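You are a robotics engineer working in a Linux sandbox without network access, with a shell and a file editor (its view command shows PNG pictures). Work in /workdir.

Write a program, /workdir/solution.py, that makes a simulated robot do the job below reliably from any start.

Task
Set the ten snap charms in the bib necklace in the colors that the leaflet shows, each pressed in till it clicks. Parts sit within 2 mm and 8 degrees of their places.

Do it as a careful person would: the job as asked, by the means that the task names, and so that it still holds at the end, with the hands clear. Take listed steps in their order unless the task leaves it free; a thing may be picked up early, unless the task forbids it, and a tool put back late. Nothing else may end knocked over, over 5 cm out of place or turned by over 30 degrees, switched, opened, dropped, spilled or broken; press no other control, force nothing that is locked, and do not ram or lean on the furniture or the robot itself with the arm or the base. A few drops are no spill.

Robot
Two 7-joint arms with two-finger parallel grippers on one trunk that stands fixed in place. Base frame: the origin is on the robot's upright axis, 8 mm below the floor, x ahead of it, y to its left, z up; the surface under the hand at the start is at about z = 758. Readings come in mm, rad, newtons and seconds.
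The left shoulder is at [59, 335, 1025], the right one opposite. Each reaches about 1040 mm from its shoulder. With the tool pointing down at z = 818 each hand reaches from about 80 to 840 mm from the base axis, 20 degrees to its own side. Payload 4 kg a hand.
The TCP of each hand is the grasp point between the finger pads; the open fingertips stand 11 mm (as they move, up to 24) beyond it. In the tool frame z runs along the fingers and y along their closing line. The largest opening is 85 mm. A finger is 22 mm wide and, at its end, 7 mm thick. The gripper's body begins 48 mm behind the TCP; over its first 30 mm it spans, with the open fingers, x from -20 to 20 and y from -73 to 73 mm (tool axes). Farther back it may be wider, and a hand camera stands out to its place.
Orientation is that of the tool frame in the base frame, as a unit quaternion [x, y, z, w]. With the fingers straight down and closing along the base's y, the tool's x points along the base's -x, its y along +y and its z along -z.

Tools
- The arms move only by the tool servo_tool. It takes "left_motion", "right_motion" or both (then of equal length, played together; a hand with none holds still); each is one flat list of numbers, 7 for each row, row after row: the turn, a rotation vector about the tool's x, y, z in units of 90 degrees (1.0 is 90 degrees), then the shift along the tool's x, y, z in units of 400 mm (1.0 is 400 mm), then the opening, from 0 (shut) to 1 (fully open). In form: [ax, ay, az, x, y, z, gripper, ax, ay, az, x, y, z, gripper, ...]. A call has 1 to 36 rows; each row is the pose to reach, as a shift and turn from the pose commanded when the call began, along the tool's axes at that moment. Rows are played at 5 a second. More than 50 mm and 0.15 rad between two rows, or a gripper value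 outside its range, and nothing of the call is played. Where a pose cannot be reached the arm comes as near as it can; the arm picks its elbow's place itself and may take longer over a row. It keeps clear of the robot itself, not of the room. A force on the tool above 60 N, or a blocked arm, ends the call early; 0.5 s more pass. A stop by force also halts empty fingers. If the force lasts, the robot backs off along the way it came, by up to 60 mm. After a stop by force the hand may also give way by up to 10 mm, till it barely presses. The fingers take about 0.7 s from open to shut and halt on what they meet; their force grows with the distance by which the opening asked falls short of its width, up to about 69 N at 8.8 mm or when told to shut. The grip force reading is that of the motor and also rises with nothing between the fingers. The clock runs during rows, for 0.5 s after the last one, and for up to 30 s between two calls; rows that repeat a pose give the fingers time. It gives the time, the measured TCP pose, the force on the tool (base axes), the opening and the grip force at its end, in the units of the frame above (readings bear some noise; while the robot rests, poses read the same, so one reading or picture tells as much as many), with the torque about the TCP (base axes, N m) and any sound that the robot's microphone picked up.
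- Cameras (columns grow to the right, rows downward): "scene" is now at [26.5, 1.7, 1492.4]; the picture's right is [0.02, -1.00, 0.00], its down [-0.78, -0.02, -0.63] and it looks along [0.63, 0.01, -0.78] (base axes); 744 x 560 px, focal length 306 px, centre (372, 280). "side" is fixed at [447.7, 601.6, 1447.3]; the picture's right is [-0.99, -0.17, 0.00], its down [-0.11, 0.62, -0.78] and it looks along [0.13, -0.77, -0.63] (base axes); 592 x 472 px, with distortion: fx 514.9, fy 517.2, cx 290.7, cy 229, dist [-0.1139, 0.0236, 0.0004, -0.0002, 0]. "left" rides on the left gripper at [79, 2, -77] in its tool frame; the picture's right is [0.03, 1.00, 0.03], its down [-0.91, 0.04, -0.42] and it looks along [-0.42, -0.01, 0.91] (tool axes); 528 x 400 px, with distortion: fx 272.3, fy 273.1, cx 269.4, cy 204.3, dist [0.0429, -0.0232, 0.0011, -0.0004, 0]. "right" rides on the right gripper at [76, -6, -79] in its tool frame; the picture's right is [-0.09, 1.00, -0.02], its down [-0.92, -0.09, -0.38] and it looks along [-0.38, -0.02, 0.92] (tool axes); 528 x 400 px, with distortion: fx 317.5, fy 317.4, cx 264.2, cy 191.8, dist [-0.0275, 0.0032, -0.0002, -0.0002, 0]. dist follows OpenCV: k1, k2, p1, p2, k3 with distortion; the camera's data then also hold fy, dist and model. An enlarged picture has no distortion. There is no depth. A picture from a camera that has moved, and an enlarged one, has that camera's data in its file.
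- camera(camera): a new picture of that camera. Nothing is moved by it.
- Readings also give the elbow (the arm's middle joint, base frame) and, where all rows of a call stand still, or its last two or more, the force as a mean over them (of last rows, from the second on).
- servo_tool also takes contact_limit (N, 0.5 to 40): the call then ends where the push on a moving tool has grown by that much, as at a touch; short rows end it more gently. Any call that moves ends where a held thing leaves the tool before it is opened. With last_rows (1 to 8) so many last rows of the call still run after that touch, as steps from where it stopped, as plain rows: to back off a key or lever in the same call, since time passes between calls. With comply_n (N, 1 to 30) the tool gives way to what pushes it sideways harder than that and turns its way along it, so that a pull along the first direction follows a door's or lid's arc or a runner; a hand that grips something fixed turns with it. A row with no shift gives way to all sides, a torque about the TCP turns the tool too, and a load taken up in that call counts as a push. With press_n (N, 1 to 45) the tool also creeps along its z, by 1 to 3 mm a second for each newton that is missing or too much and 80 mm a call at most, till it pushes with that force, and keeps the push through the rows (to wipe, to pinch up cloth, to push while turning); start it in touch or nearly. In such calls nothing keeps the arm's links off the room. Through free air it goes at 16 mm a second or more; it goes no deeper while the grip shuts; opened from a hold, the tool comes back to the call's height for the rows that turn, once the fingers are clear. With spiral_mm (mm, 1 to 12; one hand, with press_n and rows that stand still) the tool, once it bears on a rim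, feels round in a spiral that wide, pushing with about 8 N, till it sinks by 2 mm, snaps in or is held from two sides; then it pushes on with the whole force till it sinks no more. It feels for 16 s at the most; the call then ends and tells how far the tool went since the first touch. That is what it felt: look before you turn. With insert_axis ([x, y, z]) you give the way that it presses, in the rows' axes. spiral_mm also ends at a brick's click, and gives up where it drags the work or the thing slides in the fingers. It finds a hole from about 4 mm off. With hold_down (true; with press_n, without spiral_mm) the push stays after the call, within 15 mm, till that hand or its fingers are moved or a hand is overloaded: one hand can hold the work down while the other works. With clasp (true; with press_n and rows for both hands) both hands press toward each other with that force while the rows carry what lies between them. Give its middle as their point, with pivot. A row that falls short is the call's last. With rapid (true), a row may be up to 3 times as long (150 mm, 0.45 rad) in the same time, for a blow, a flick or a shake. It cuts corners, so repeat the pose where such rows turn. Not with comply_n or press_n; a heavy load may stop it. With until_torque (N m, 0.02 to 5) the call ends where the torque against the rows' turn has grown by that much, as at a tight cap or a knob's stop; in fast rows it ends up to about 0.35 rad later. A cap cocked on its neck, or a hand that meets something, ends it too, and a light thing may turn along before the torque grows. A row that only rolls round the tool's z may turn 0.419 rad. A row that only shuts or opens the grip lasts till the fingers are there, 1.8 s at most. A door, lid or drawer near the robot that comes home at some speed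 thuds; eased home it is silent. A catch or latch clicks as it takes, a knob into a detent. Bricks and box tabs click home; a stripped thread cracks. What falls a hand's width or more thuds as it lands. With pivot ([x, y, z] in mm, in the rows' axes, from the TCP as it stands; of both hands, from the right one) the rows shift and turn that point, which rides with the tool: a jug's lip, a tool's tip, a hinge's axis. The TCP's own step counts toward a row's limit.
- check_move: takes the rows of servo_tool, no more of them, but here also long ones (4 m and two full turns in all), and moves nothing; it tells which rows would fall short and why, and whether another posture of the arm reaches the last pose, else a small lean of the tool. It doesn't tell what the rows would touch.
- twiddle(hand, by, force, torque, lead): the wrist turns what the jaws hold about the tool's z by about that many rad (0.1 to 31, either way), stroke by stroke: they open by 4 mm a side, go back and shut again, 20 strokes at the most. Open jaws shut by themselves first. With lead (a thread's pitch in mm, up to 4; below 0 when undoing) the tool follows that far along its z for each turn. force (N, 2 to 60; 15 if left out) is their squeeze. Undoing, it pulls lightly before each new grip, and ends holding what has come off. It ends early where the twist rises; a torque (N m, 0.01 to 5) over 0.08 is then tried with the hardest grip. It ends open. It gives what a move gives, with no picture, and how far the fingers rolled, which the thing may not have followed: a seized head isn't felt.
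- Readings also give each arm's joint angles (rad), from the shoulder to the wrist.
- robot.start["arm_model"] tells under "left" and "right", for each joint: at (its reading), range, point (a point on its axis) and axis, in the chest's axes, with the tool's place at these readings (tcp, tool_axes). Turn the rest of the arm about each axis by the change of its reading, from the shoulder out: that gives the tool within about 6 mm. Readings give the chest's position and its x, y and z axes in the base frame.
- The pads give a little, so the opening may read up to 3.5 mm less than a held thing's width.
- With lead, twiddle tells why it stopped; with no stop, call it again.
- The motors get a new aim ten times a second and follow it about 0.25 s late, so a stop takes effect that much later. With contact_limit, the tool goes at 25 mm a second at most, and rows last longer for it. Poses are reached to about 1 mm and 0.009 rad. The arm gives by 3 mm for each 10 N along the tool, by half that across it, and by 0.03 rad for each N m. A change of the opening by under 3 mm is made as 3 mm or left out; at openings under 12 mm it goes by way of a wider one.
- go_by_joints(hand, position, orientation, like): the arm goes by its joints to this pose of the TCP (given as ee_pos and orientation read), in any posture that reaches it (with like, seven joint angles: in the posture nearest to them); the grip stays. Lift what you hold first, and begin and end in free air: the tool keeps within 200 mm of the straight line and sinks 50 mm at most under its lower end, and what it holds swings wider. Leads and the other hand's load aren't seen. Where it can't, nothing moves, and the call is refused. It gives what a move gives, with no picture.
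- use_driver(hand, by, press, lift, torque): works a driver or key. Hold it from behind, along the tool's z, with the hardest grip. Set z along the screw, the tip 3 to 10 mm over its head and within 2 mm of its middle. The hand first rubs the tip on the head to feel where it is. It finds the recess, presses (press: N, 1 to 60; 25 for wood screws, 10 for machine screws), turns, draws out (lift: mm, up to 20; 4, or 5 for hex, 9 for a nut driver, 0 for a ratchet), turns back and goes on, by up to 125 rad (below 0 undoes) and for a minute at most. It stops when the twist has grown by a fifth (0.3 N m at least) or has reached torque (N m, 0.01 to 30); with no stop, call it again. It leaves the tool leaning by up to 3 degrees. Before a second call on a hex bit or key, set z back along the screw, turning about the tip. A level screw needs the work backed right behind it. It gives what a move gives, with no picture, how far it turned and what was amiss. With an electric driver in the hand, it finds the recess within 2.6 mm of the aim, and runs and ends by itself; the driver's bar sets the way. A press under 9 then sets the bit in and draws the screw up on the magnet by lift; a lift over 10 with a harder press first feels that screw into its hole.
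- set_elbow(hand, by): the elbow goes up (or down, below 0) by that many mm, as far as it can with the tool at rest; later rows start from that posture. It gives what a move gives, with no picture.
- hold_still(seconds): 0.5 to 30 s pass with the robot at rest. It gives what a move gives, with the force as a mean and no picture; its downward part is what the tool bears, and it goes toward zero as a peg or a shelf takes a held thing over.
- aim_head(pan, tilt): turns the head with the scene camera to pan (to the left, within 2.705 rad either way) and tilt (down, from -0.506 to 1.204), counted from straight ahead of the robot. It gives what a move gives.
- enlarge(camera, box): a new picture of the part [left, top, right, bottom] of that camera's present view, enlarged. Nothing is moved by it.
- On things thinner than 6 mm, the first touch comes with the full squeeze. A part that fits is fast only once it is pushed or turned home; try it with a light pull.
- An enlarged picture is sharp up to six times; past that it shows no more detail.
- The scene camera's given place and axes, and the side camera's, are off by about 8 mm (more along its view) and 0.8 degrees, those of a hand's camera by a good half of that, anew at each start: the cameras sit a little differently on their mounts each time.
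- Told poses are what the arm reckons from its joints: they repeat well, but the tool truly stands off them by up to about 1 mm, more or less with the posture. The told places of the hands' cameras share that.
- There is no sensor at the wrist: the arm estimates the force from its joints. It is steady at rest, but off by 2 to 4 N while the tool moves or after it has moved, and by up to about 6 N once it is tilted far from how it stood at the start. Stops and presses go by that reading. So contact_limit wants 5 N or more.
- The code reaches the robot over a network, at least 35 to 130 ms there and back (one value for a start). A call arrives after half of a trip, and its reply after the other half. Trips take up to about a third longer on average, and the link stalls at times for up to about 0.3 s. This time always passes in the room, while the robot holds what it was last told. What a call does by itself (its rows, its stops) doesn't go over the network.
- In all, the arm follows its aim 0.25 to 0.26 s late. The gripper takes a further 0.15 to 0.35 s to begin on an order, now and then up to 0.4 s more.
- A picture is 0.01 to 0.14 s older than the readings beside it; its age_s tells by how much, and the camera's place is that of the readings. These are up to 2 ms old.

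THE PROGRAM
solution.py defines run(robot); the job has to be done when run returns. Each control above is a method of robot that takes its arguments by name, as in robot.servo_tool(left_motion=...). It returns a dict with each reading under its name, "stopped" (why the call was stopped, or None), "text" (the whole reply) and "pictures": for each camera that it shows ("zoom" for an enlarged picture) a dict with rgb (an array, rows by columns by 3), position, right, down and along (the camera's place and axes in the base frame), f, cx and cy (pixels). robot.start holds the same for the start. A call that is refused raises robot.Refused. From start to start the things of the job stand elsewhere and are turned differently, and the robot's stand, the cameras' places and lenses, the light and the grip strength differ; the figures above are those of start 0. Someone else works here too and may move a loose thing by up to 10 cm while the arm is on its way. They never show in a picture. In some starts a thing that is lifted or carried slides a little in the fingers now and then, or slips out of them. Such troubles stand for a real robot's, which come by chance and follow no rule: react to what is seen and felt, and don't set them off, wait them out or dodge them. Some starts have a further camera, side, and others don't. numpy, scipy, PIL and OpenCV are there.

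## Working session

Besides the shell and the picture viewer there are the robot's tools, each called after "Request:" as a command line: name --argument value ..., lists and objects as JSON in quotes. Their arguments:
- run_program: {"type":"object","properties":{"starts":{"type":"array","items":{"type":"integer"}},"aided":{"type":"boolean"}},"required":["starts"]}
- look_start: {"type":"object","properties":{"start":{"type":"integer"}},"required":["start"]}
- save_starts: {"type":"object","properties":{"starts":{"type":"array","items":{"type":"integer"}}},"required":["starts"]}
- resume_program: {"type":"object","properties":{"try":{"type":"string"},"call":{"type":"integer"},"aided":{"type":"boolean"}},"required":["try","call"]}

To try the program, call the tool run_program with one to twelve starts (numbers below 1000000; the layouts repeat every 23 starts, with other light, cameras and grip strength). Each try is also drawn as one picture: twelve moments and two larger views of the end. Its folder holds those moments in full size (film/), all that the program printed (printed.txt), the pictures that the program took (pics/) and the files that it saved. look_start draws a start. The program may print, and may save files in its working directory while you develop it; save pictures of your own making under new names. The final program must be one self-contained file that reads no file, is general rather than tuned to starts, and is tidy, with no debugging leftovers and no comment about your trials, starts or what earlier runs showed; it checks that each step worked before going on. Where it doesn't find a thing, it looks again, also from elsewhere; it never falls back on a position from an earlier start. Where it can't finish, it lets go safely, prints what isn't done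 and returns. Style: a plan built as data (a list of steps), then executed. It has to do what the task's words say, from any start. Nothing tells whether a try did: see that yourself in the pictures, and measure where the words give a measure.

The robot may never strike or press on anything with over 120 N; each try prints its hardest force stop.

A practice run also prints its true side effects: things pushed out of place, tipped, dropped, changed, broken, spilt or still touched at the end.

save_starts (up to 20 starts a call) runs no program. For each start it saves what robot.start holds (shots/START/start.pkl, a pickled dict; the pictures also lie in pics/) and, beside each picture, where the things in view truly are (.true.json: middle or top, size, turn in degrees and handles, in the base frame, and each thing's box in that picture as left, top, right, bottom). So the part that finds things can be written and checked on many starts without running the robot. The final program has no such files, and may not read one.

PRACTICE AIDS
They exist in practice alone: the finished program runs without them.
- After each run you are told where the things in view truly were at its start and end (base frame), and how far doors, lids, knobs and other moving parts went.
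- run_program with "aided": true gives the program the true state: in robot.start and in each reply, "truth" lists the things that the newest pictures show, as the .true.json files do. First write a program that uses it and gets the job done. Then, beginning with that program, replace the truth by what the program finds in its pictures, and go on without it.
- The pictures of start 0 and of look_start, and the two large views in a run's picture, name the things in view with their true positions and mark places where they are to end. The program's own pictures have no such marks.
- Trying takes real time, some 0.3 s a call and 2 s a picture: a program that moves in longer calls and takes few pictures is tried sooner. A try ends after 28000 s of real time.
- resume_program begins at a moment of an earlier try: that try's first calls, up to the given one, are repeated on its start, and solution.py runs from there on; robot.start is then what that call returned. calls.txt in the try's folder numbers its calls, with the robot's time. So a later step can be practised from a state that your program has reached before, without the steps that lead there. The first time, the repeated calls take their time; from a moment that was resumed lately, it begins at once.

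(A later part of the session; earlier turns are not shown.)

View /workdir/view/v.png

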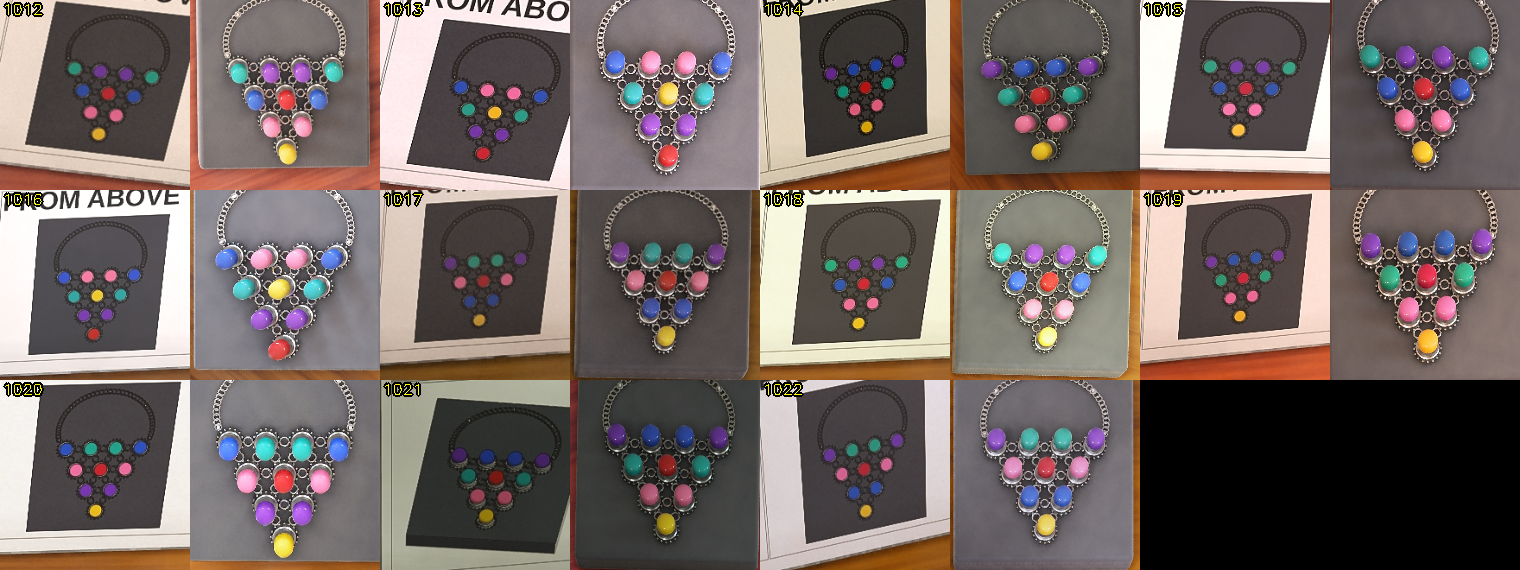

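```bash
cd /workdir && ls runs/036_start1021 runs/036_start1021/pics | head -150 && cat parts/f_job.py
```

```text
runs/036_start1021:
calls.txt
film
film.png
pics
printed.txt
solution.py

runs/036_start1021/pics:
000_left.json
000_left.png
000_right.json
000_right.png
000_scene.json
000_scene.png
000_side.json
000_side.png
005_zoom.json
005_zoom.png
006_zoom.json
006_zoom.png
007_zoom.json
007_zoom.png
008_zoom.json
008_zoom.png
010_zoom.json
010_zoom.png
011_zoom.json
011_zoom.png
012_zoom.json
012_zoom.png
013_zoom.json
013_zoom.png
014_zoom.json
014_zoom.png
015_zoom.json
015_zoom.png
019_zoom.json
019_zoom.png
023_zoom.json
023_zoom.png
026_zoom.json
026_zoom.png
029_zoom.json
029_zoom.png
032_zoom.json
032_zoom.png
036_zoom.json
036_zoom.png
044_zoom.json
044_zoom.png
047_zoom.json
047_zoom.png
051_zoom.json
051_zoom.png
055_zoom.json
055_zoom.png
058_zoom.json
058_zoom.png
061_zoom.json
061_zoom.png
062_zoom.json
062_zoom.png
063_zoom.json
063_zoom.png
064_zoom.json
064_zoom.png
067_zoom.json
067_zoom.png
070_zoom.json
070_zoom.png
071_zoom.json
071_zoom.png
072_zoom.json
072_zoom.png
073_zoom.json
073_zoom.png
077_zoom.json
077_zoom.png
081_zoom.json
081_zoom.png
087_zoom.json
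087_zoom.png
100_zoom.json
100_zoom.png
104_zoom.json
104_zoom.png
115_zoom.json
115_zoom.png
116_zoom.json
116_zoom.png
117_zoom.json
117_zoom.png
121_zoom.json
121_zoom.png
124_zoom.json
124_zoom.png
127_zoom.json
127_zoom.png
135_zoom.json
135_zoom.png
138_zoom.json
138_zoom.png
148_zoom.json
148_zoom.png
149_zoom.json
149_zoom.png
150_zoom.json
150_zoom.png
154_zoom.json
154_zoom.png
157_zoom.json
157_zoom.png
163_zoom.json
163_zoom.png
172_zoom.json
172_zoom.png
175_zoom.json
175_zoom.png
185_zoom.json
185_zoom.png
186_zoom.json
186_zoom.png
187_zoom.json
187_zoom.png
193_zoom.json
193_zoom.png
196_zoom.json
196_zoom.png
200_zoom.json
200_zoom.png
212_zoom.json
212_zoom.png
216_zoom.json
216_zoom.png
230_zoom.json
230_zoom.png
231_zoom.json
231_zoom.png
232_zoom.json
232_zoom.png
236_zoom.json
236_zoom.png
239_zoom.json
239_zoom.png
242_zoom.json
242_zoom.png
250_zoom.json
250_zoom.png
254_zoom.json


# ---------------------------------------------------------------- the job

WORK_AREA, WORK_HALF = np.array([670.0, 0.0, 752.0]), np.array([300.0, 540.0])
HAND_DOUBT = np.array([4, 4, 10, 0.008, 0.008, 0.008])
HEAD_DOUBT = np.array([8, 8, 25, 0.014, 0.014, 0.014])
# Added lean, roll, angle off the tool's axis and distance of the views that calibrate a hand's camera.
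CALIBRATION_VIEWS = [(15, 0, 22, 280), (0, -95, 15, 230), (25, 0, 8, 230), (10, 0, 28, 180), (0, 95, 15, 230),
                     (5, 0, 25, 230)]
HELD_PUSH, HARDEST_PUSH, LIGHT_PULL = 26.0, 42.0, 4.0
SQUEEZE = 5.0  # by how much the opening asked falls short of a charm's width


def require(condition, complaint):
    if not condition:
        raise Setback(complaint)


class Job:
    def __init__(self, robot):
        self.robot = robot
        self.head = Head(robot)
        self.arms = [Arm(robot, side) for side in ('left', 'right')]
        self.measured = {}
        self.board = self.scene = self.colours = None
        self.empty = list(range(len(LATTICE)))
        self.socket = self.charm = self.held = self.seat = None
        self.tried, self.slant = [], 0.0
        self.random = np.random.default_rng(0)

    @property
    def colour(self):
        return self.colours[self.socket]

    @property
    def target(self):
        return self.board.sockets[self.socket]

    def is_set(self):
        """Whether the present socket has its charm. The click may come as late as when the fingers let go."""
        if self.arm.clicked and self.socket in self.empty:
            self.empty.remove(self.socket)
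            if self.held:
                self.held.fast = True
        self.arm.clicked = False
        return self.socket is not None and self.socket not in self.empty

    def whim(self, count):
        """Random costs, larger after each failed try, so that the next try goes another way."""
        return self.random.random(count) * np.clip(len(self.tried) - 1, 0, 3)

    # ------------------------------------------------------------ moving

    def move(self, pose, **options):
        self.slant = pose.slant
        if not self.held:
            self.arm.opening = pose.opening
        self.arm.move(pose.place, pose.axes, step=30.0 if self.held else 45.0, **options)
        if self.held and not self.arm.holds():
            self.held = None
            raise Setback('the charm slipped out of the fingers')
        if self.arm.stopped:
            self.arm.missed.append(pose)
            raise Setback(f'the hand met something: {self.arm.stopped}')

    def withdraw(self):
        self.move(Pose(self.arm.place, self.arm.axes, self.arm.opening, slant=self.slant).raised(35))

    def head_for(self, goal):
        for pose in plan_route(self.arm, self.scene, goal):
            self.move(pose)

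    def travel(self, goal):
        self.head_for(goal)
        if not self.arm.is_at(goal.place, goal.axes, 3):
            self.move(goal)
        if not self.arm.is_at(goal.place, goal.axes, 8):
            self.arm.missed.append(goal)
            raise Setback('the arm fell short of a pose')

    def lower(self, pose, rises):
        """Comes down to the pose by stages, stopping at any touch."""
        for rise in rises:
            self.move(pose.raised(rise), contact_limit=8)
        if not self.arm.is_at(pose.raised(rises[-1]).place, pose.axes, 0.8):
            self.move(pose.raised(rises[-1]))
        require(self.arm.is_at(pose.raised(rises[-1]).place, pose.axes, 2.5), 'something is in the way of the fingers')

    def take_arm(self, arm):
        if arm is not self.arm:
            self.park()
        self.arm = arm

    def park(self):
        """Empties the hands and brings them beside the trunk, clear of the work and out of the head's view."""
        if self.held and self.held.fast:
            self.let_go(self.seat.opening)
        elif self.scene and self.arm.place[2] < self.scene.desk + 70:
            self.withdraw()
        if self.held:
            self.lay_down()
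        if self.scene and not self.arm.is_at(*self.arm.rest, 30):
            self.head_for(Pose(*self.arm.rest))
        for arm in self.arms:
            arm.relax()
            require(arm.is_at(*arm.rest, 30), f'the {arm.side} arm did not come to rest')

    # ------------------------------------------------------------ looking

    def survey(self):
        """Finds the board, the holder, the charms and the other things with the head's camera."""
        corners = WORK_AREA + block((-1, 1), (-1, 1), [0]) * np.append(WORK_HALF, 0)
        wide, known = self.head.shoot(corners, 0), self.board
        level = known.centre[2] if known else WORK_AREA[2] + BOARD_HEIGHT
        board = find_board(wide, np.append(WORK_AREA[:2], level), WORK_HALF, known.scale if known else 1.0,
                           known.yaw + np.arange(-48, 49, 3) if known else np.arange(0.0, 360, 3))
        close = board and self.head.shoot(board.centre, 150)
        named = board and name_sockets(spot_sockets(close, board), board, self.empty, 15 if self.measured else 50)
        if not board or len(named) < len(self.empty) / 2 - 1:
            self.head.aim_anew()
            raise Setback('the necklace is not to be seen')
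        self.board = settle_board(board, named) if named else board
        self.head.adapt([close, wide], self.board)
        self.scene = Scene(wide, self.head.wood, self.board, find_holder(wide, WORK_AREA, WORK_HALF, self.board))
        self.scene.charms = [Charm(self.colours[k], socket + self.board.scale * CHARM_HALF * UP, UP, fast=True)
                             for k, socket in enumerate(self.board.sockets) if k not in self.empty]
        self.note_charms(self.head, self.head.shoot(self.scene.bases[-1].centre, 190))
        self.note_charms(self.head, close)

    def note_charms(self, camera, picture):
        self.scene.charms += spot_charms(picture, camera.wood, self.scene, self.scene.charms)

    def read_leaflet(self):
        """Takes the colours from the leaflet once two readings of its finished necklace agree."""
        wide = self.head.shoot(self.board.centre + 150 * self.scene.backward, 420)
        readings = []
        for pixel in panel_places(wide)[:5]:
            reading = read_panel(self.head.shoot(wide.place + 1000 * wide.ray(pixel), 150))
            if reading and reading in readings:
                self.colours = reading
                return
            readings.append(reading)
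        self.head.aim_anew()
        raise Setback('the leaflet cannot be read')

    def sight_sockets(self, camera, margin):
        for wider in (0, 60):
            picture = camera.shoot(self.board.centre, margin + wider)
            named = name_sockets(spot_sockets(picture, self.board, 150), self.board, self.empty, 80)
            if len(named) >= 9:
                break
        require(len(named) >= 7, 'the sockets are not where they were')
        self.board = settle_board(self.board, named)
        return picture, list(named), picture.pixel(np.array(list(named.values())))

    def board_views(self, arm):
        """The calibration views that suit the arm, each aimed at where the board was last seen."""
        lean = np.clip((norm((self.board.centre - arm.shoulder)[:2]) - 600) / 8, 12, 30)
        for more, roll, below, distance in CALIBRATION_VIEWS:
            axes = leaning(arm.bearing(self.board.centre), lean + more, roll)
            place = viewpoints(arm, self.board.centre, axes, below, distance)
            if awkwardness(arm, self.scene, place[None], axes[None])[0] < 8:
                yield Pose(place, axes)

    def calibrate_hands(self):
        """Measures the board's height and size, and how each hand's camera sits, from several views of it."""
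        for arm in self.arms:
            if arm in self.measured or len(list(self.board_views(arm))) < 4:
                continue
            self.take_arm(arm)
            sightings = []
            for view in self.board_views(arm):
                self.travel(view)
                sightings.append(self.sight_sockets(arm.camera, 90))
            require(len(sightings) >= 3, 'the necklace cannot be seen from enough sides')
            fix, board, misfit = calibrate(sightings, self.board, HAND_DOUBT, board_known=False)
            require(misfit < 1.8, 'the views of the necklace disagree')
            arm.camera.fix, self.measured[arm] = fix, (board.centre[2], board.scale)
            arm.camera.adapt([sighting[0] for sighting in sightings], board)
            level, scale = np.mean(list(self.measured.values()), axis=0)
            self.board = Board(np.append(board.centre[:2], level), board.yaw, scale)
        require(self.measured, 'the necklace is out of reach')

    def calibrate_head(self):
        """Brings the head's camera into line with a hand's, by the sockets as both see them."""
        self.head.fix = np.zeros(6)
        before = self.sight_sockets(self.head, 150)
        self.take_arm(min(self.measured, key=lambda arm: norm(arm.shoulder - self.scene.middle)))
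        axes = leaning(self.arm.bearing(self.board.centre), 30)
        self.travel(Pose(viewpoints(self.arm, self.board.centre, axes, 28, 210), axes))
        self.sight_sockets(self.arm.camera, 90)
        board = self.board
        self.park()
        fix, _, misfit = calibrate([before, self.sight_sockets(self.head, 150)], board, HEAD_DOUBT, board_known=True)
        require(misfit < 2.5, 'the views of the necklace disagree')
        self.head.fix, self.board = fix, board

    def sight(self, charm, margin=32):
        camera = self.arm.camera
        return Sight(camera.shoot(charm.centre, margin), charm.centre, charm.colour, camera.wood, self.board.scale)

    def refind(self, charm, margin=32):
        return self.sight(charm, margin).refind(charm)

    def need(self, charm):
        """How surely a charm has to be moved: it lies by the socket, or has the colour, which its tilt may hide."""
        if charm.covers(self.target, 24):
            return 8.0
        if charm.colour == self.colour:
            return 1.0
        hidden = 0.1 * (charm.axis[2] < 0.5) + 0.3 * (charm.axis[2] < -0.5)
        return hidden + (0.4 if hidden else 0.05) * (charm.colour in family_of(self.colour))

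    def suits(self, charm):
        """Whether to set the charm. After vain tries a colour that is easily mistaken will do: the click decides."""
        return charm.colour in (family_of(self.colour) if len(self.tried) > 3 else [self.colour])

    def promise(self, charm):
        """How worthwhile it is to go for a thing that was spotted."""
        if charm.fast:
            return 0.0
        failures = sum(charm.covers(place, 12) for place in self.tried)
        return (self.need(charm) * ramp(charm.trust, 0.44, 0.85) * 0.4 ** failures
                * math.exp(-(norm(charm.centre - self.scene.middle) / 420) ** 4))

    def further_pictures(self):
        """Pictures of all the desk from the head, then of the board and the holder from the hands."""
        for offset in block((-150, 130), (0, 340, -340), [0]):
            yield self.head, self.head.shoot(WORK_AREA + offset, 165)
        if max(map(self.promise, self.scene.charms), default=0) > 0.06:
            return
        for thing in reversed(self.scene.bases):
            point = thing.centre + 60 * self.scene.backward + 40 * UP
            self.take_arm(min(self.measured, key=lambda arm: norm(arm.shoulder - point)))
            for view in plan_views(self.arm, self.scene, point, self.whim):
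                self.travel(view)
                yield self.arm.camera, self.arm.camera.shoot(point, 400)

    def choose_charm(self):
        """Picks the handiest of the promising charms; looks further while there is none."""
        pictures = self.further_pictures()
        while (best := max(map(self.promise, self.scene.charms), default=0)) < 0.3 and (more := next(pictures, None)):
            self.note_charms(*more)
        require(best > 0.001, f'no {self.colour} charm is to be found')
        self.charm = min((charm for charm in self.scene.charms if self.promise(charm) > 0.5 * best),
                         key=lambda charm: self.best_arm(charm)[0] - 2 * self.promise(charm))
        self.scene.charms = [charm for charm in self.scene.charms if charm is not self.charm]
        self.tried.append(self.charm.centre)

    def best_arm(self, charm):
        """(cost, arm) for the arm that has the better grasp of the charm; the arm in use has a small edge."""
        scene = copy.copy(self.scene)
        scene.charms = [other for other in scene.charms if other is not charm]
        edge = 0 if self.arm.is_at(*self.arm.rest, 30) else 1.5
        return min(((plan_grasp(arm, scene, charm, self.target, self.whim)[0].cost + self.whim(1)[0]
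                     - edge * (arm is self.arm), arm) for arm in self.measured), key=lambda option: option[0])

    def inspect(self):
        """Measures the charm's place and tilt from two sides, or three if it doesn't plainly stand upright."""
        sights, charm = [], None
        for view in plan_views(self.arm, self.scene, self.charm.centre, self.whim):
            self.travel(view)
            sights.append(self.sight(self.charm))
            if len(sights) > 1:
                charm = fit_charm(sights, self.charm.centre, 21, self.board, self.scene.holder, self.scene.charms)
                if charm.trust > 0.8 and charm.axis[2] == 1:
                    break
        # On its dome, a charm shows little colour, and its rim is faint against the necklace or the holder.
        require(charm and charm.trust > (0.34 if charm.axis[2] < -0.5 else 0.56), 'no charm is where one was seen')
        self.charm = charm

    # ------------------------------------------------------------ handling a charm

    def fetch_charm(self):
        """Ends with the charm held so that it can be set; lays it down and takes it anew as often as that needs."""
        for _ in range(5):
            for _ in self.measured:
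                self.take_arm(self.best_arm(self.charm)[1])
                self.inspect()
                if self.best_arm(self.charm)[1] is self.arm:
                    break
            require(self.suits(self.charm) or self.need(self.charm) >= 0.1, 'the charm has another colour')
            if self.pick_up() and self.suits(self.held):
                return
            self.lay_down()
        raise Setback('the charm would not come upright')

    def pick_up(self):
        """Grips and lifts the charm; tells whether it can be set as it is held."""
        arm, charm, width = self.arm, self.charm, 2 * CHARM_RADIUS * self.board.scale
        grasp, direct = plan_grasp(arm, self.scene, charm, self.target, self.whim)
        require(grasp.cost < UNFIT, 'there is no room to grip the charm')
        self.travel(grasp.raised(35))
        seen = self.refind(charm)
        require(seen.trust > 0.45 * charm.trust and norm(seen.centre - charm.centre) < 5,
                'the charm is no longer where it was')
        shift = (seen.centre - charm.centre) / 2
        grasp.place, charm.centre = grasp.place + shift, charm.centre + shift
        self.lower(grasp, (12, 4, 0))
        arm.grip(width - SQUEEZE)
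        require(arm.holds(), 'the fingers missed the charm')
        self.held = Charm(charm.colour, (charm.centre - arm.place) @ arm.axes * [1, 0, 1],
                          squared(charm.axis @ arm.axes))
        if self.board.beside(charm.centre) < 0 and self.resists_pull(grasp):
            self.move(grasp)
            self.let_go(grasp.opening)
            self.empty = [socket for socket in self.empty if not charm.covers(self.board.sockets[socket], 4)]
            raise Setback('the charm is fast in the necklace')
        self.move(grasp.raised(35))
        return direct and abs(arm.width + 0.3 - width) < 1.2

    def resists_pull(self, grasp):
        idle = self.arm.force
        self.move(grasp.raised(12))
        return idle[2] - self.arm.force[2] > LIGHT_PULL

    def lay_down(self):
        pose = plan_laying(self.arm, self.scene, self.held)
        require(pose.cost < UNFIT, 'there is no room to lay the charm down')
        self.travel(pose.raised(35))
        with contextlib.suppress(Setback):
            self.lower(pose, (5, 0))
        require(self.held, 'the charm slipped out of the fingers')
        self.let_go(pose.opening)

    def let_go(self, opening):
        arm = self.arm
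        self.charm = Charm(self.held.colour, arm.place + arm.axes @ self.held.centre, arm.axes @ self.held.axis)
        arm.grip(opening)
        if arm.width < opening - 2:
            arm.grip(opening + 3)
        self.held = None
        self.withdraw()

    def find_socket(self):
        """Carries the charm close to the socket and measures the socket's place from there."""
        self.travel(replace(self.plan_seat(self.held), slant=1.1).raised(45))
        picture = self.arm.camera.shoot(self.board.centre, 90)
        named = name_sockets(spot_sockets(picture, self.board, 160), self.board, self.empty, 120)
        expected = self.target
        if named:
            self.scene.board = self.board = settle_board(self.board, named)
        require(self.socket in named and norm(self.target - expected) < 8, 'the socket is no longer where it was')
        self.board.centre += (named[self.socket] - self.board.holes[self.socket]) / 2

    def plan_seat(self, held):
        self.seat = plan_setting(self.arm, self.scene, held, self.target)
        require(self.seat.cost < UNFIT, 'the socket cannot be reached with this grip')
        return self.seat

    def line_up(self):
        """Holds the charm just over the socket and centres it by sight, as it may have slid in the fingers."""
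        arm, seat = self.arm, self.seat
        for _ in range(4):
            seat.place = self.target + self.board.scale * CHARM_HALF * UP - seat.axes @ self.held.centre
            self.move(seat.raised(22))
            self.lower(seat, [10])
            expected = arm.place + arm.axes @ self.held.centre
            seen = self.refind(Charm(self.colour, expected, UP), 22)
            require(seen.trust > 0.5, 'the charm does not sit right in the fingers')
            self.held.centre = (seen.centre - arm.place) @ arm.axes
            if norm(seen.centre - expected) < 1.5:
                seat.place = seat.place + (expected - seen.centre) * [1, 1, 0]
                self.lower(seat, [6])
                return
        raise Setback('the charm keeps sliding in the fingers')

    def push(self, pose, limit):
        """Presses straight down, step by step, till the click or the limit of force; then takes the load off."""
        arm = self.arm
        start, axes, idle = arm.place, arm.axes, arm.force
        # The arm is springy: to push straight down, its aim has to draw in toward the shoulder as it sinks.
        down = 0.36 * unit((arm.shoulder - start) * [1, 1, 0]) - UP
        step, ordered = pose.place - start - 2 * UP, np.zeros(3)
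        while True:
            arm.play(step @ axes, step=2.5, wait=2)
            ordered, force = ordered + step, arm.force - idle
            astray = norm(ordered) > 80 or arm.place[2] < pose.place[2] - 6
            if self.is_set() or force[2] > limit or arm.stopped or astray:
                break
            step = 4 * down + 0.25 * force * [1, 1, 0] if force[2] > 3 else -3 * UP
        arm.play(np.zeros(3) if arm.stopped else (arm.place - start - ordered - UP) @ axes, step=8.0)

    def press_in(self):
        self.push(self.seat, HELD_PUSH)
        self.let_go(self.seat.opening)

    def press_home(self):
        """If the charm sits in its socket but has not clicked, presses on it with the shut fingertips."""
        if self.is_set():
            return
        half = self.board.scale * CHARM_HALF
        self.charm = Charm(self.colour, self.target + (half + 0.5) * UP, UP)
        seen = self.refind(self.charm)
        require(seen.trust > 0.55 and seen.covers(self.target, 2.5), 'the charm did not go into the socket')
        axis = UP @ leaning(0, 25)
        seat = self.plan_seat(Charm(self.colour, [-PAD_HALF, 0.0, fingertip(0)] - half * axis, axis))
        seat.opening = 0.0
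        self.travel(seat.raised(35))
        self.lower(seat, [6])
        self.push(seat, HARDEST_PUSH)
        self.move(seat.raised(35))

    def sort_out(self):
        """A charm that doesn't click is not the one for this socket: it is laid aside."""
        if not self.is_set():
            self.pick_up()
            self.lay_down()
            self.tried += 2 * [self.charm.centre]
            raise Setback('the charm did not click')

    def check_necklace(self):
        picture = self.head.shoot(self.board.centre, 120)
        seen = spot_charms(picture, self.head.wood, self.scene, [])
        for number, (socket, colour) in enumerate(zip(self.board.sockets, self.colours)):
            require(number in self.empty or any(charm.colour in family_of(colour) and charm.covers(socket, 10)
                                                for charm in seen),
                    f'no {colour} charm shows in socket {number + 1}')

    def perform(self, step):
        """Carries out a step, starting it over after each setback. Gives the last complaint if it fails for good."""
        self.socket, self.tried, complaint = step.socket, [], None
        for arm in self.arms:
            arm.missed.clear()
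        for _ in range(step.tries):
            if self.is_set():
                return None
            try:
                for action in step.actions:
                    action(self)
                return None
            except (Setback, self.robot.Refused, ValueError, IndexError, cv2.error) as trouble:
                complaint = str(trouble)
                print(f'Setback in trying to {step.aim}: {complaint}')
        return None if self.is_set() else complaint


# ---------------------------------------------------------------- the plan

@dataclass
class Step:
    aim: str
    actions: list
    tries: int = 8
    vital: bool = False
    socket: int = None


LOOK = [Job.park, Job.survey]
SET_CHARM = [Job.choose_charm, Job.fetch_charm, Job.find_socket, Job.line_up, Job.press_in, Job.press_home,
             Job.sort_out]
# Row by row, as in the leaflet. The second round only takes up sockets that the first had to leave empty.
SETTING = [Step(f'set the charm in socket {socket + 1}', LOOK + SET_CHARM, tries=tries, socket=socket)
           for tries in (10, 5) for socket in range(len(LATTICE))]
PLAN = [
    Step('read the leaflet', LOOK + [Job.read_leaflet], vital=True),
    Step('measure the necklace', LOOK + [Job.calibrate_hands], vital=True),
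    Step('match the cameras', LOOK + [Job.calibrate_head], vital=True),
    *SETTING,
    Step('clear the hands and check the necklace', LOOK + [Job.check_necklace]),
]


def run(robot):
    job = Job(robot)
    complaints = {step.aim: 'not begun' for step in PLAN}
    for step in PLAN:
        complaints[step.aim] = job.perform(step)
        if complaints[step.aim] and step.vital:
            job.perform(Step('clear the hands', [Job.park]))
            break
    undone = [f'{aim} ({complaint})' for aim, complaint in complaints.items() if complaint]
    print('Not done: ' + '; '.join(undone) if undone else 'All ten charms have clicked into their sockets.')
```

```bash
cd /workdir && cat parts/d_charms.py
```

```text
# ---------------------------------------------------------------- the charms

def colour_layers(picture, wood, pixels_per_mm, keep_out=None):
    """For each family of colours, how surely each pixel belongs to it and isn't desk."""
    shade = shades(blur(picture.rgb, max(0.7, 0.2 * pixels_per_mm)))
    foreign = ramp(unlike_desk(shade, wood, 30 * pixels_per_mm, keep_out), 2.5, 5)
    return {family: share * foreign for family, share in family_shares(shade).items()}, shade


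def edge_layer(shade, per_mm):
    """For each pixel, how clear an edge there is, as a vector at twice the angle of the edge."""
    smooth = blur(shade * [1, 1, 0.15], 0.15 * per_mm)
    slope = cv2.Sobel(smooth, -1, 0, 1) - 1j * cv2.Sobel(smooth, -1, 1, 0)
    power = cv2.dilate(np.sum(np.abs(slope) ** 2, -1), np.ones((int(0.8 * per_mm) | 1,) * 2, np.uint8))
    doubled = np.sum(slope ** 2, -1) / (power + 2 * np.median(power) + (0.1 / per_mm) ** 2)
    return np.float32(np.stack([doubled.real, doubled.imag], -1))


def outlines(picture, centres, axes, scale):
    """For charms with these centres and axes, in pixels: the coloured cap's outline and the visible metal rim."""
    view = unit(picture.place - centres)
    facing = np.sum(view * axes, -1, keepdims=True)
    front = unit(view - facing * axes + 1e-6 * picture.axes[:, 0])
    half_turn = np.linspace(-1, 1, 21) * math.pi / 2
    cos, sin = np.cos(half_turn), np.sin(half_turn)
    foot = np.column_stack([cos, sin, np.ones_like(cos)]) * CAP_PROFILE[0, [0, 0, 1]]
    outward = np.stack([-facing * cos, 0 * facing - sin], -1)
    normal = np.stack([norm(outward), cos * np.sqrt(np.maximum(1 - facing ** 2, 0))], -1)
    rings = CAP_PROFILE[1:][(normal @ CAP_PROFILE[1:].T).argmax(-1)]
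    dome = np.concatenate([unit(outward) * rings[..., :1], rings[..., 1:]], -1)
    arc = np.linspace(-1, 1, 37) * np.where(facing < 0, math.pi, (1 - facing ** 8) * math.pi / 2.5)
    rim = np.stack([CHARM_RADIUS * np.cos(arc), CHARM_RADIUS * np.sin(arc), 0 * arc - CHARM_HALF], -1)
    frames = scale * np.stack([front, np.cross(axes, front), axes], 1)
    cap, rim = (picture.pixel(centres[:, None] + local @ frames)
                for local in (np.concatenate([np.broadcast_to(foot, dome.shape), dome], 1), rim))
    return np.stack([cap, (cap + np.roll(cap, -1, 1)) / 2], 2).reshape(len(centres), -1, 2), rim


class Sight:
    """A close picture of a charm, as evidence of where its coloured cap and its edges are."""

    def __init__(self, picture, near, colour, wood, scale):
        self.picture, self.scale = picture, scale
        self.per_mm = picture.per_mm(near)
        pixels = np.moveaxis(np.indices(picture.raw.shape[:2])[::-1], 0, -1)
        self.layers, self.shade = colour_layers(picture, wood, self.per_mm,
                                                keep_out=norm(pixels - picture.pixel(near)) < 16 * self.per_mm)
        glare = ramp(picture.raw.max(-1), 215, 240) * ramp(norm(self.shade[..., :2]), 0.16, 0.11)
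        self.expected = (self.layers.get(family_of(colour), 0) + np.maximum(sum(self.layers.values()), glare)) / 2
        self.edges = edge_layer(self.shade, self.per_mm)
        self.believe(self.expected, 0.9)

    def believe(self, layer, softness):
        self.layer = layer
        self.evidence = Evidence((2 * layer - 1) / self.per_mm ** 2)
        sigma = softness * self.per_mm
        self.ridges = blur(self.edges, sigma) * math.hypot(1, sigma / math.hypot(0.9, 0.15 * self.per_mm))

    def edginess(self, lines):
        """For each line, how many mm of it run along an edge."""
        steps = np.diff(lines, axis=1) @ [1, 1j] + 1e-9
        ridge = read_at(self.ridges, (lines[:, 1:] + lines[:, :-1]) / 2) @ [1, -1j]
        return np.sum((ridge * steps ** 2).real / np.abs(steps), 1) / self.per_mm

    def score(self, centres, axes):
        cap, rim = outlines(self.picture, centres, axes, self.scale)
        return self.evidence.inside(cap) + 2 * self.edginess(cap) + 2.5 * self.edginess(rim)

    def depth_inside(self, centre, axis):
        """For each pixel, how many mm it lies inside the cap's outline (below 0: outside)."""
        mask = np.zeros(self.layer.shape, np.uint8)
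        cap, _ = outlines(self.picture, centre[None], axis[None], self.scale)
        cv2.fillPoly(mask, np.round(cap).astype(np.int32), 1)
        inner, outer = (np.minimum(cv2.distanceTransform(part, cv2.DIST_L2, 3), 999) for part in (mask, 1 - mask))
        return (inner - outer) / self.per_mm

    def learn(self, centre, axis):
        """Tells cap from surroundings anew, by the shades that each has in this very picture."""
        depth = self.depth_inside(centre, axis)
        cap, around = (depth > 0.3) & (blur(self.expected, self.per_mm) > 0.2), (depth < -0.7) & (depth > -6)
        layer = self.expected
        if cap.sum() > 15 * self.per_mm ** 2 and around.any():
            cells = np.array([100, 100, 12])
            index = np.clip((self.shade - [-0.6, -0.6, 3.5]) / [0.015, 0.012, 0.3], 0, cells - 1).astype(int)
            index = np.ravel_multi_index(np.moveaxis(index, -1, 0), cells)
            counts = [np.bincount(index[part], minlength=cells.prod()).reshape(cells) / part.sum()
                      for part in (cap, around)]
            on, off = (gaussian_filter(count, 0.8) + gaussian_filter(count, (3, 3, 1.5)) for count in counts)
            layer = (on / (on + off + 1e-6)).astype(np.float32).ravel()[index]
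        self.believe(layer, 0.3)

    def agreement(self, centre, axis):
        """How much there is, and could be, of the cap's colour inside its outline and of edges along the lines."""
        depth, lines = self.depth_inside(centre, axis), outlines(self.picture, centre[None], axis[None], self.scale)
        union = (depth > 0).sum() + self.layer[(depth <= 0) & (depth > -4)].sum()
        unburnt = np.float32(morph(self.picture.raw.min(-1) < 235, cv2.MORPH_DILATE, self.per_mm))
        length = sum(np.sum(norm(np.diff(line, axis=1)) * read_at(unburnt, line[:, 1:])) for line in lines)
        return np.array([[self.layer[depth > 0].sum(), sum(self.edginess(line)[0] for line in lines)],
                         [union + 1, length / self.per_mm]])

    def refind(self, charm):
        """The charm, shifted across the line of sight to where this picture has it."""
        across = np.linalg.svd((charm.centre - self.picture.place)[None])[2][1:]

        def score(x):
            return self.score(charm.centre + x @ across, np.tile(charm.axis, (len(x), 1))) - 0.1 * np.sum(x ** 2, 1)

        shifts, _ = climb(score, np.vstack([[0, 0], 4 * circle(6)]), [1.5, 1.5], 16)
        self.learn(charm.centre + shifts[0] @ across, charm.axis)
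        centre = charm.centre + climb(score, shifts[:1], [0.5, 0.5], 12)[0][0] @ across
        return Charm(charm.colour, centre, charm.axis, trust_from(self.agreement(centre, charm.axis)))


def trust_from(agreement):
    return float(np.minimum(agreement[0] / agreement[1], 1) @ [0.35, 0.65])


def fit_charm(sights, near, reach, board, holder, known):
    """The unknown charm within `reach` of a place that best explains the sights, each of which may be a little off."""
    def own_centres(x):
        return [x[..., :3] + x[..., 6 + 2 * k:8 + 2 * k] @ sight.picture.axes[:, :2].T
                for k, sight in enumerate(sights)]

    def afloat(centres, axes):
        return centres[:, 2] - floor_under(centres, board, holder) - board.scale * rest_height(axes[:, 2])

    def score(x):
        axes = unit(x[:, 3:6])
        steady = odds / (1 + ((angle_between(axes, UP)[:, None] - STEADY_TILTS) / 8) ** 2)
        taken = sum(norm(x[:, :2] - other.centre[:2]) < (14 if other.fast else 8) for other in neighbours)
        return (sum(sight.score(centres, axes) - 500 * taken for sight, centres in zip(sights, own_centres(x)))
                + steady.max(1) + 60 / (1 + (afloat(x[:, :3], axes) / 3.5) ** 4)
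                - 0.1 * norm(x[:, :2] - near[:2]) ** 2 - 8 * np.sum(x[:, 6:] ** 2, 1))

    sights = [copy.copy(sight) for sight in sights]
    neighbours = [other for other in known if other.covers(near, 3 * reach)]
    odds = 30 + np.array([20, 0, 0, 0]) / len(sights) ** 2
    places, poses = grid(near, reach, 3).reshape(-1, 3), []
    for tilt in STEADY_TILTS:
        for yaw in range(0, 360, 30 if tilt % 180 else 360):
            axes = np.tile(turn('z', yaw) @ turn('y', tilt) @ UP, (len(places), 1))
            x = np.hstack([places - np.outer(afloat(places, axes), UP), axes, np.zeros((len(axes), 2 * len(sights)))])
            poses.append(x[score(x).argmax()])
    steps = np.array([1.0] * 3 + [0.12] * 3 + [0.5] * 2 * len(sights))
    for softness in (0.9, 0.35):
        for sight in sights:
            sight.believe(sight.expected, softness)
        poses, _ = climb(score, poses, steps * softness, 7)
    for sight, centre in zip(sights, own_centres(poses[0])):
        sight.learn(centre, unit(poses[0, 3:6]))
    pose = climb(score, poses[:8], steps / 3, 15)[0][0]
    centres, axis = own_centres(pose), unit(pose[3:6])
    trust = trust_from(sum(sight.agreement(centre, axis) for sight, centre in zip(sights, centres)))
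    caps = [sight.depth_inside(centre, axis) > 0 for sight, centre in zip(sights, centres)]
    family = max(sights[0].layers, key=lambda key: sum(s.layers[key][cap].sum() for s, cap in zip(sights, caps)))
    axis = next((steady for steady in (UP, -UP) if angle_between(axis, steady) < 12), axis)
    centre = np.mean(centres, axis=0)
    lit = grid(centre + board.scale * (axis + 6 * UP), 2, 0.5)
    shade = np.median([sight.picture.sample(lit, sight.shade)[0] for sight in sights], axis=(0, 1, 2))
    return Charm(name_colour(shade, family), centre, axis, trust)


def patches(mask, smallest):
    """The pixels (column, row) of each connected patch."""
    count, labels, stats, _ = cv2.connectedComponentsWithStats(mask.astype(np.uint8))
    for k in range(1, count):
        left, top, width, height, area = stats[k]
        if area >= smallest:
            yield np.argwhere(labels[top:top + height, left:left + width] == k)[:, ::-1] + [left, top]


def likely_spots(picture, wood, board, holder):
    """(colour, place) of each small patch of a charm's colour, then of bare metal. Touching ones are taken apart."""
    rise = board.scale * (STUD_LENGTH + CHARM_HALF)
    rough = picture.per_mm(picture.on_level(picture.size / 2, board.desk))
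    layers, shade = colour_layers(picture, wood, rough)
    masks = [(family[0], morph(layer > 0.5, cv2.MORPH_OPEN, max(3, 2 * rough)), 15) for family, layer in layers.items()]
    masks.append((None, morph(norm(shade[..., :2]) < 0.1, cv2.MORPH_OPEN, 9 * rough), 100))

    def place(pixel):
        points = picture.on_level(pixel, board.desk + rise + np.arange(25.0, -1, -1)[:, None])
        return points[np.argmax(points[:, 2] - rise < floor_under(points, board, holder) + 0.5)]

    for colour, mask, smallest in masks:
        for patch in sorted(patches(mask, smallest * rough ** 2), key=len, reverse=True):
            per_mm = board.scale * picture.per_mm(place(patch.mean(0)))
            count = max(1, round(len(patch) / per_mm ** 2 / 225))
            if count <= 3 and per_mm > 0.6 and picture.shows(patch, 2).all():
                lengthwise = patch @ np.linalg.eigh(np.cov(patch.T))[1][:, 1]
                for pixels in np.array_split(patch[np.argsort(lengthwise)], count):
                    yield colour, place(pixels.mean(0))


def spot_charms(picture, wood, scene, known):
    """The charms in a picture of the desk, besides the known ones."""
    board, found = scene.board, []
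    for colour, place in likely_spots(picture, wood, board, scene.holder):
        if scene.beside_clutter(place[None])[0] > -12 and not any(charm.covers(place, 6) for charm in known):
            sight = Sight(picture.around(place, 32), place, colour, wood, board.scale)
            found.append(fit_charm([sight], place, 9, board, scene.holder, known))
    charms = []
    for charm in sorted(found, key=lambda charm: -charm.trust):
        if charm.trust > 0.45 and not any(other.covers(charm.centre, 13) for other in known + charms):
            charms.append(charm)
    return charms


# ---------------------------------------------------------------- the leaflet

def dots_on_dark(picture, across):
    """For each colour, which pixels have it inside a dark grey panel; `across` is a dot's largest size."""
    rgb = blur(picture.rgb, across / 25)
    shade = shades(rgb)
    dark = (norm(shade[..., :2]) < 0.1) & (rgb.mean(-1) < 0.55 * np.percentile(rgb.mean(-1), 98))
    panel = morph(morph(dark, cv2.MORPH_CLOSE, 2 * across), cv2.MORPH_ERODE, across / 2)
    vivid = panel * ramp(norm(shade[..., :2]), 0.06, 0.12)
    misfits = [tint_misfit(shade, map(COLOURS.get, family)) for family in FAMILIES if family[0] in COLOURS]
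    return [vivid * (misfit == np.min(misfits, axis=0)) for misfit in misfits], shade


def panel_places(picture):
    """Pixels where dots of all the colours stand together on a dark ground, the likeliest first."""
    across = picture.f / 50
    together = np.min([blur(layer, 1.2 * across) for layer in dots_on_dark(picture, across)[0]], axis=0)
    peaks = (together > 0.002) & (together == cv2.dilate(together, np.ones((int(4 * across),) * 2, np.uint8)))
    return sorted(np.argwhere(peaks)[:, ::-1], key=lambda pixel: -together[pixel[1], pixel[0]])


def read_panel(picture):
    """The colours, in the order of LATTICE, of a printed triangle of ten dots; None if none is in view."""
    across = picture.f / 50
    layers, shade = dots_on_dark(picture, across)
    dots = np.array([patch.mean(0) for layer in layers
                     for patch in patches(morph(layer > 0.5, cv2.MORPH_OPEN, across / 5), (across / 4) ** 2)
                     if len(patch) < across ** 2])
    weights = (LATTICE + UP) @ np.linalg.inv((LATTICE + UP)[[0, ROWS[0] - 1, -1]])
    triangles = [weights @ [left, right, apex] for left, right, apex in itertools.permutations(dots, 3)
                 if 1 < (right[0] - left[0]) / across < 5 and 1 < (apex[1] - max(left[1], right[1])) / across < 5]
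    for nodes in sorted(triangles, key=lambda nodes: norm(nodes.mean(0) - picture.size / 2)):
        gaps = np.sort(norm(nodes[:, None] - dots).min(1))
        if gaps[-2] < 0.05 * norm(nodes[0] - nodes[ROWS[0] - 1]):
            tints = np.median(read_at(shade, nodes[:, None] + across / 10 * circle(12)), axis=1)[:, :2]
            if norm(tints).min() > 0.06:
                vividness = np.median([norm(tint) / norm(COLOURS[name_colour(tint)]) for tint in tints])
                return [name_colour(tint / vividness) for tint in tints]
    return None
```

```bash
cd /workdir && grep -n "" runs/036_start1021/calls.txt | cut -c1-110 | awk 'NR>330' | grep -E "enlarge|aim_head|camera" | head -120; ls runs/036_start1021/pics/*.png | wc -l; cat dev/mont.py
```

```text
334:334 581.9 s enlarge
337:337 588.2 s enlarge
340:340 595.7 s enlarge
348:348 607.2 s enlarge
351:351 610.0 s enlarge
364:364 629.1 s enlarge
365:365 629.4 s enlarge
366:366 630.1 s enlarge
367:367 632.6 s enlarge
368:368 633.9 s enlarge
369:369 634.6 s enlarge
370:370 635.2 s enlarge
371:371 636.9 s enlarge
372:372 639.2 s enlarge
377:377 655.6 s enlarge
380:380 661.9 s enlarge
382:382 664.4 s enlarge
388:388 678.2 s enlarge
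389:389 678.5 s enlarge
390:390 679.3 s enlarge
391:391 681.9 s enlarge
392:392 683.0 s enlarge
393:393 683.5 s enlarge
394:394 684.0 s enlarge
395:395 685.5 s enlarge
396:396 687.1 s enlarge
397:397 691.5 s enlarge
398:398 691.8 s enlarge
399:399 692.6 s enlarge
401:401 708.8 s enlarge
404:404 714.3 s enlarge
406:406 716.8 s enlarge
411:411 727.6 s enlarge
412:412 727.9 s enlarge
413:413 728.7 s enlarge
418:418 745.4 s enlarge
421:421 751.7 s enlarge
424:424 759.2 s enlarge
430:430 774.5 s enlarge
431:431 774.7 s enlarge
432:432 775.5 s enlarge
433:433 778.7 s enlarge
434:434 780.3 s enlarge
435:435 780.6 s enlarge
436:436 781.3 s enlarge
437:437 782.7 s enlarge
438:438 784.1 s enlarge
440:440 798.4 s enlarge
443:443 804.6 s enlarge
445:445 807.2 s enlarge
449:449 816.8 s enlarge
450:450 817.0 s enlarge
451:451 817.8 s enlarge
452:452 820.7 s enlarge
453:453 821.5 s enlarge
454:454 822.0 s enlarge
455:455 822.6 s enlarge
456:456 824.5 s enlarge
457:457 825.9 s enlarge
459:459 840.7 s enlarge
462:462 846.2 s enlarge
464:464 848.7 s enlarge
469:469 859.6 s enlarge
470:470 859.8 s enlarge
471:471 860.6 s enlarge
472:472 863.3 s enlarge
473:473 864.3 s enlarge
474:474 864.8 s enlarge
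475:475 865.5 s enlarge
476:476 867.2 s enlarge
477:477 868.2 s enlarge
479:479 883.9 s enlarge
482:482 890.3 s enlarge
484:484 892.9 s enlarge
488:488 902.4 s enlarge
489:489 902.6 s enlarge
490:490 903.5 s enlarge
491:491 906.2 s enlarge
492:492 907.4 s enlarge
493:493 907.9 s enlarge
494:494 908.4 s enlarge
495:495 910.1 s enlarge
496:496 912.0 s enlarge
497:497 917.6 s enlarge
498:498 917.9 s enlarge
499:499 918.7 s enlarge
500:500 921.9 s enlarge
501:501 923.2 s enlarge
502:502 923.9 s enlarge
503:503 924.7 s enlarge
504:504 926.2 s enlarge
505:505 927.9 s enlarge
510:510 936.0 s enlarge
512:512 947.3 s enlarge
515:515 954.5 s enlarge
517:517 957.3 s enlarge
522:522 968.7 s enlarge
536:536 992.2 s enlarge
538:538 994.5 s enlarge
541:541 1006.3 s enlarge
543:543 1010.9 s enlarge
552:552 1025.0 s enlarge
556:556 1028.8 s enlarge
568:568 1047.8 s enlarge
569:569 1048.1 s enlarge
570:570 1048.8 s enlarge
575:575 1060.8 s enlarge
578:578 1067.0 s enlarge
580:580 1072.0 s enlarge
587:587 1082.0 s enlarge
590:590 1084.7 s enlarge
600:600 1102.0 s enlarge
601:601 1102.3 s enlarge
602:602 1103.1 s enlarge
603:603 1105.9 s enlarge
209
import sys
from PIL import Image, ImageDraw
def mont(out, files, cols=3, w=None, label=True):
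    ims=[Image.open(f).convert('RGB') if isinstance(f,str) else Image.fromarray(f) for f in files]
    if w: ims=[im.resize((w,int(im.size[1]*w/im.size[0])),Image.LANCZOS) for im in ims]
    W=max(i.size[0] for i in ims); H=max(i.size[1] for i in ims)
    M=Image.new('RGB',(W*cols,H*((len(ims)+cols-1)//cols)))
    for k,im in enumerate(ims):
        if label and isinstance(files[k],str): ImageDraw.Draw(im).text((3,3),'/'.join(files[k].split('/')[-3::2]),fill=(255,255,0))
        M.paste(im,(k%cols*W,k//cols*H))
    M.save(out)
if __name__=='__main__':
    mont(sys.argv[1],sys.argv[4:],int(sys.argv[2]),int(sys.argv[3]) or None)
```

View /workdir/runs/036_start1021/film.png

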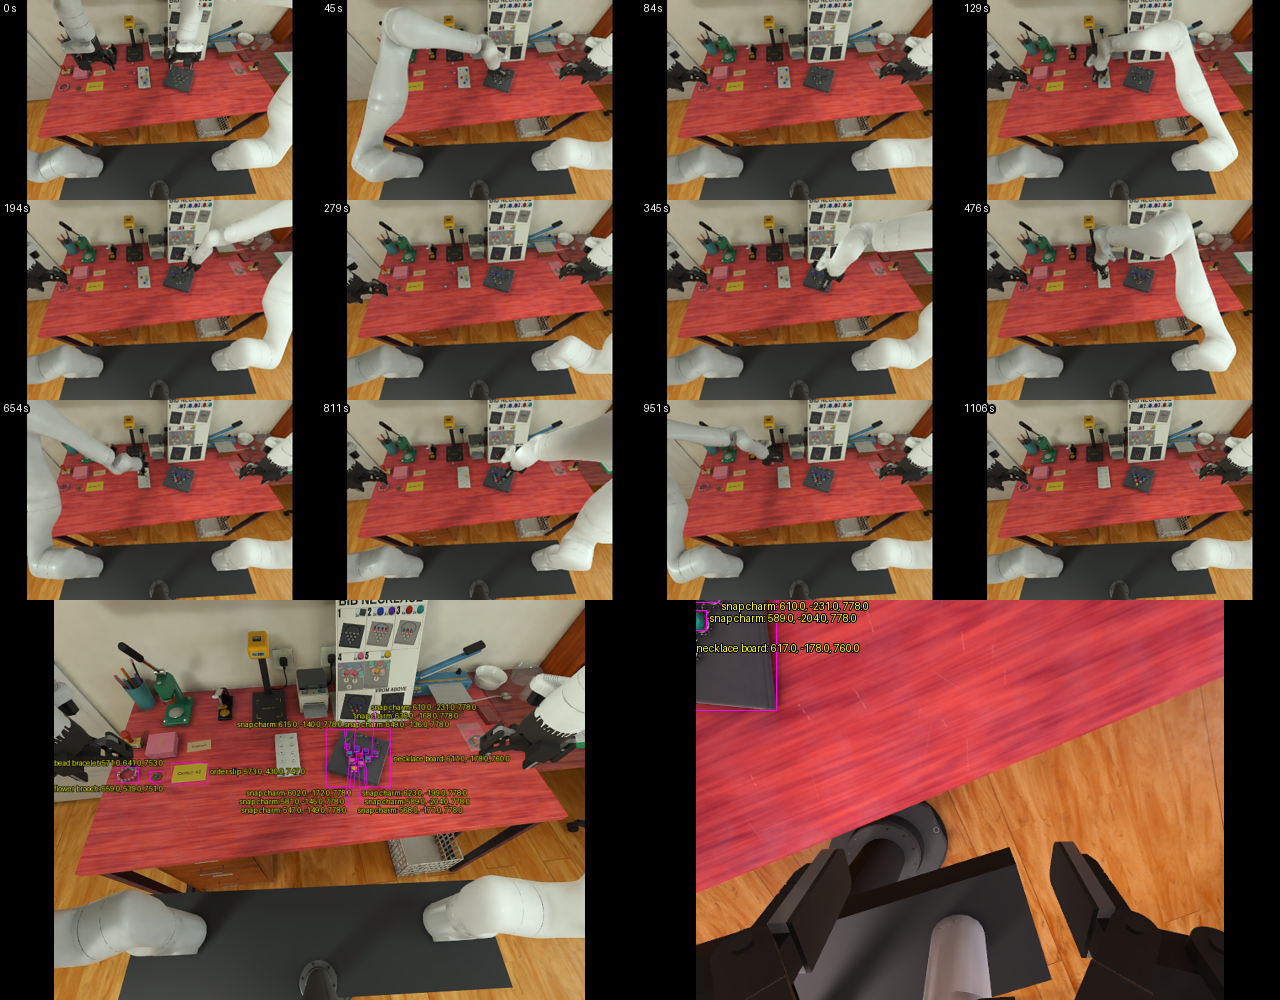

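```bash
cd /workdir && P=runs/036_start1021/pics; python dev/mont.py view/a.png 5 300 $(for n in 377 380 401 418 440 459 479 510 512 515 517 522 536 538 541; do echo $P/${n}_zoom.png; done); python dev/mont.py view/b.png 2 750 $P/365_zoom.png $P/370_zoom.png $P/371_zoom.png $P/006_zoom.png
```

```text
Traceback (most recent call last):
  File "/workdir/dev/mont.py", line 13, in <module>
    mont(sys.argv[1],sys.argv[4:],int(sys.argv[2]),int(sys.argv[3]) or None)
    ~~~~^^^^^^^^^^^^^^^^^^^^^^^^^^^^^^^^^^^^^^^^^^^^^^^^^^^^^^^^^^^^^^^^^^^^
  File "/workdir/dev/mont.py", line 4, in mont
    ims=[Image.open(f).convert('RGB') if isinstance(f,str) else Image.fromarray(f) for f in files]
         ~~~~~~~~~~^^^
FileNotFoundError: [Errno 2] No such file or directory: 'runs/036_start1021/pics/380_zoom.png'
Traceback (most recent call last):
  File "/workdir/dev/mont.py", line 13, in <module>
    mont(sys.argv[1],sys.argv[4:],int(sys.argv[2]),int(sys.argv[3]) or None)
    ~~~~^^^^^^^^^^^^^^^^^^^^^^^^^^^^^^^^^^^^^^^^^^^^^^^^^^^^^^^^^^^^^^^^^^^^
  File "/workdir/dev/mont.py", line 4, in mont
    ims=[Image.open(f).convert('RGB') if isinstance(f,str) else Image.fromarray(f) for f in files]
         ~~~~~~~~~~^^^
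FileNotFoundError: [Errno 2] No such file or directory: 'runs/036_start1021/pics/365_zoom.png'
```

View /workdir/view/a.png

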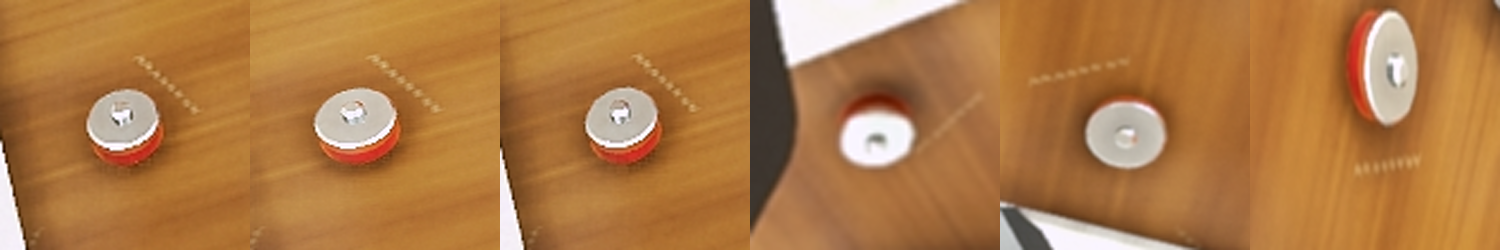

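View /workdir/view/b.png

```text
The path /workdir/view/b.png does not exist. Please provide a valid path.
```

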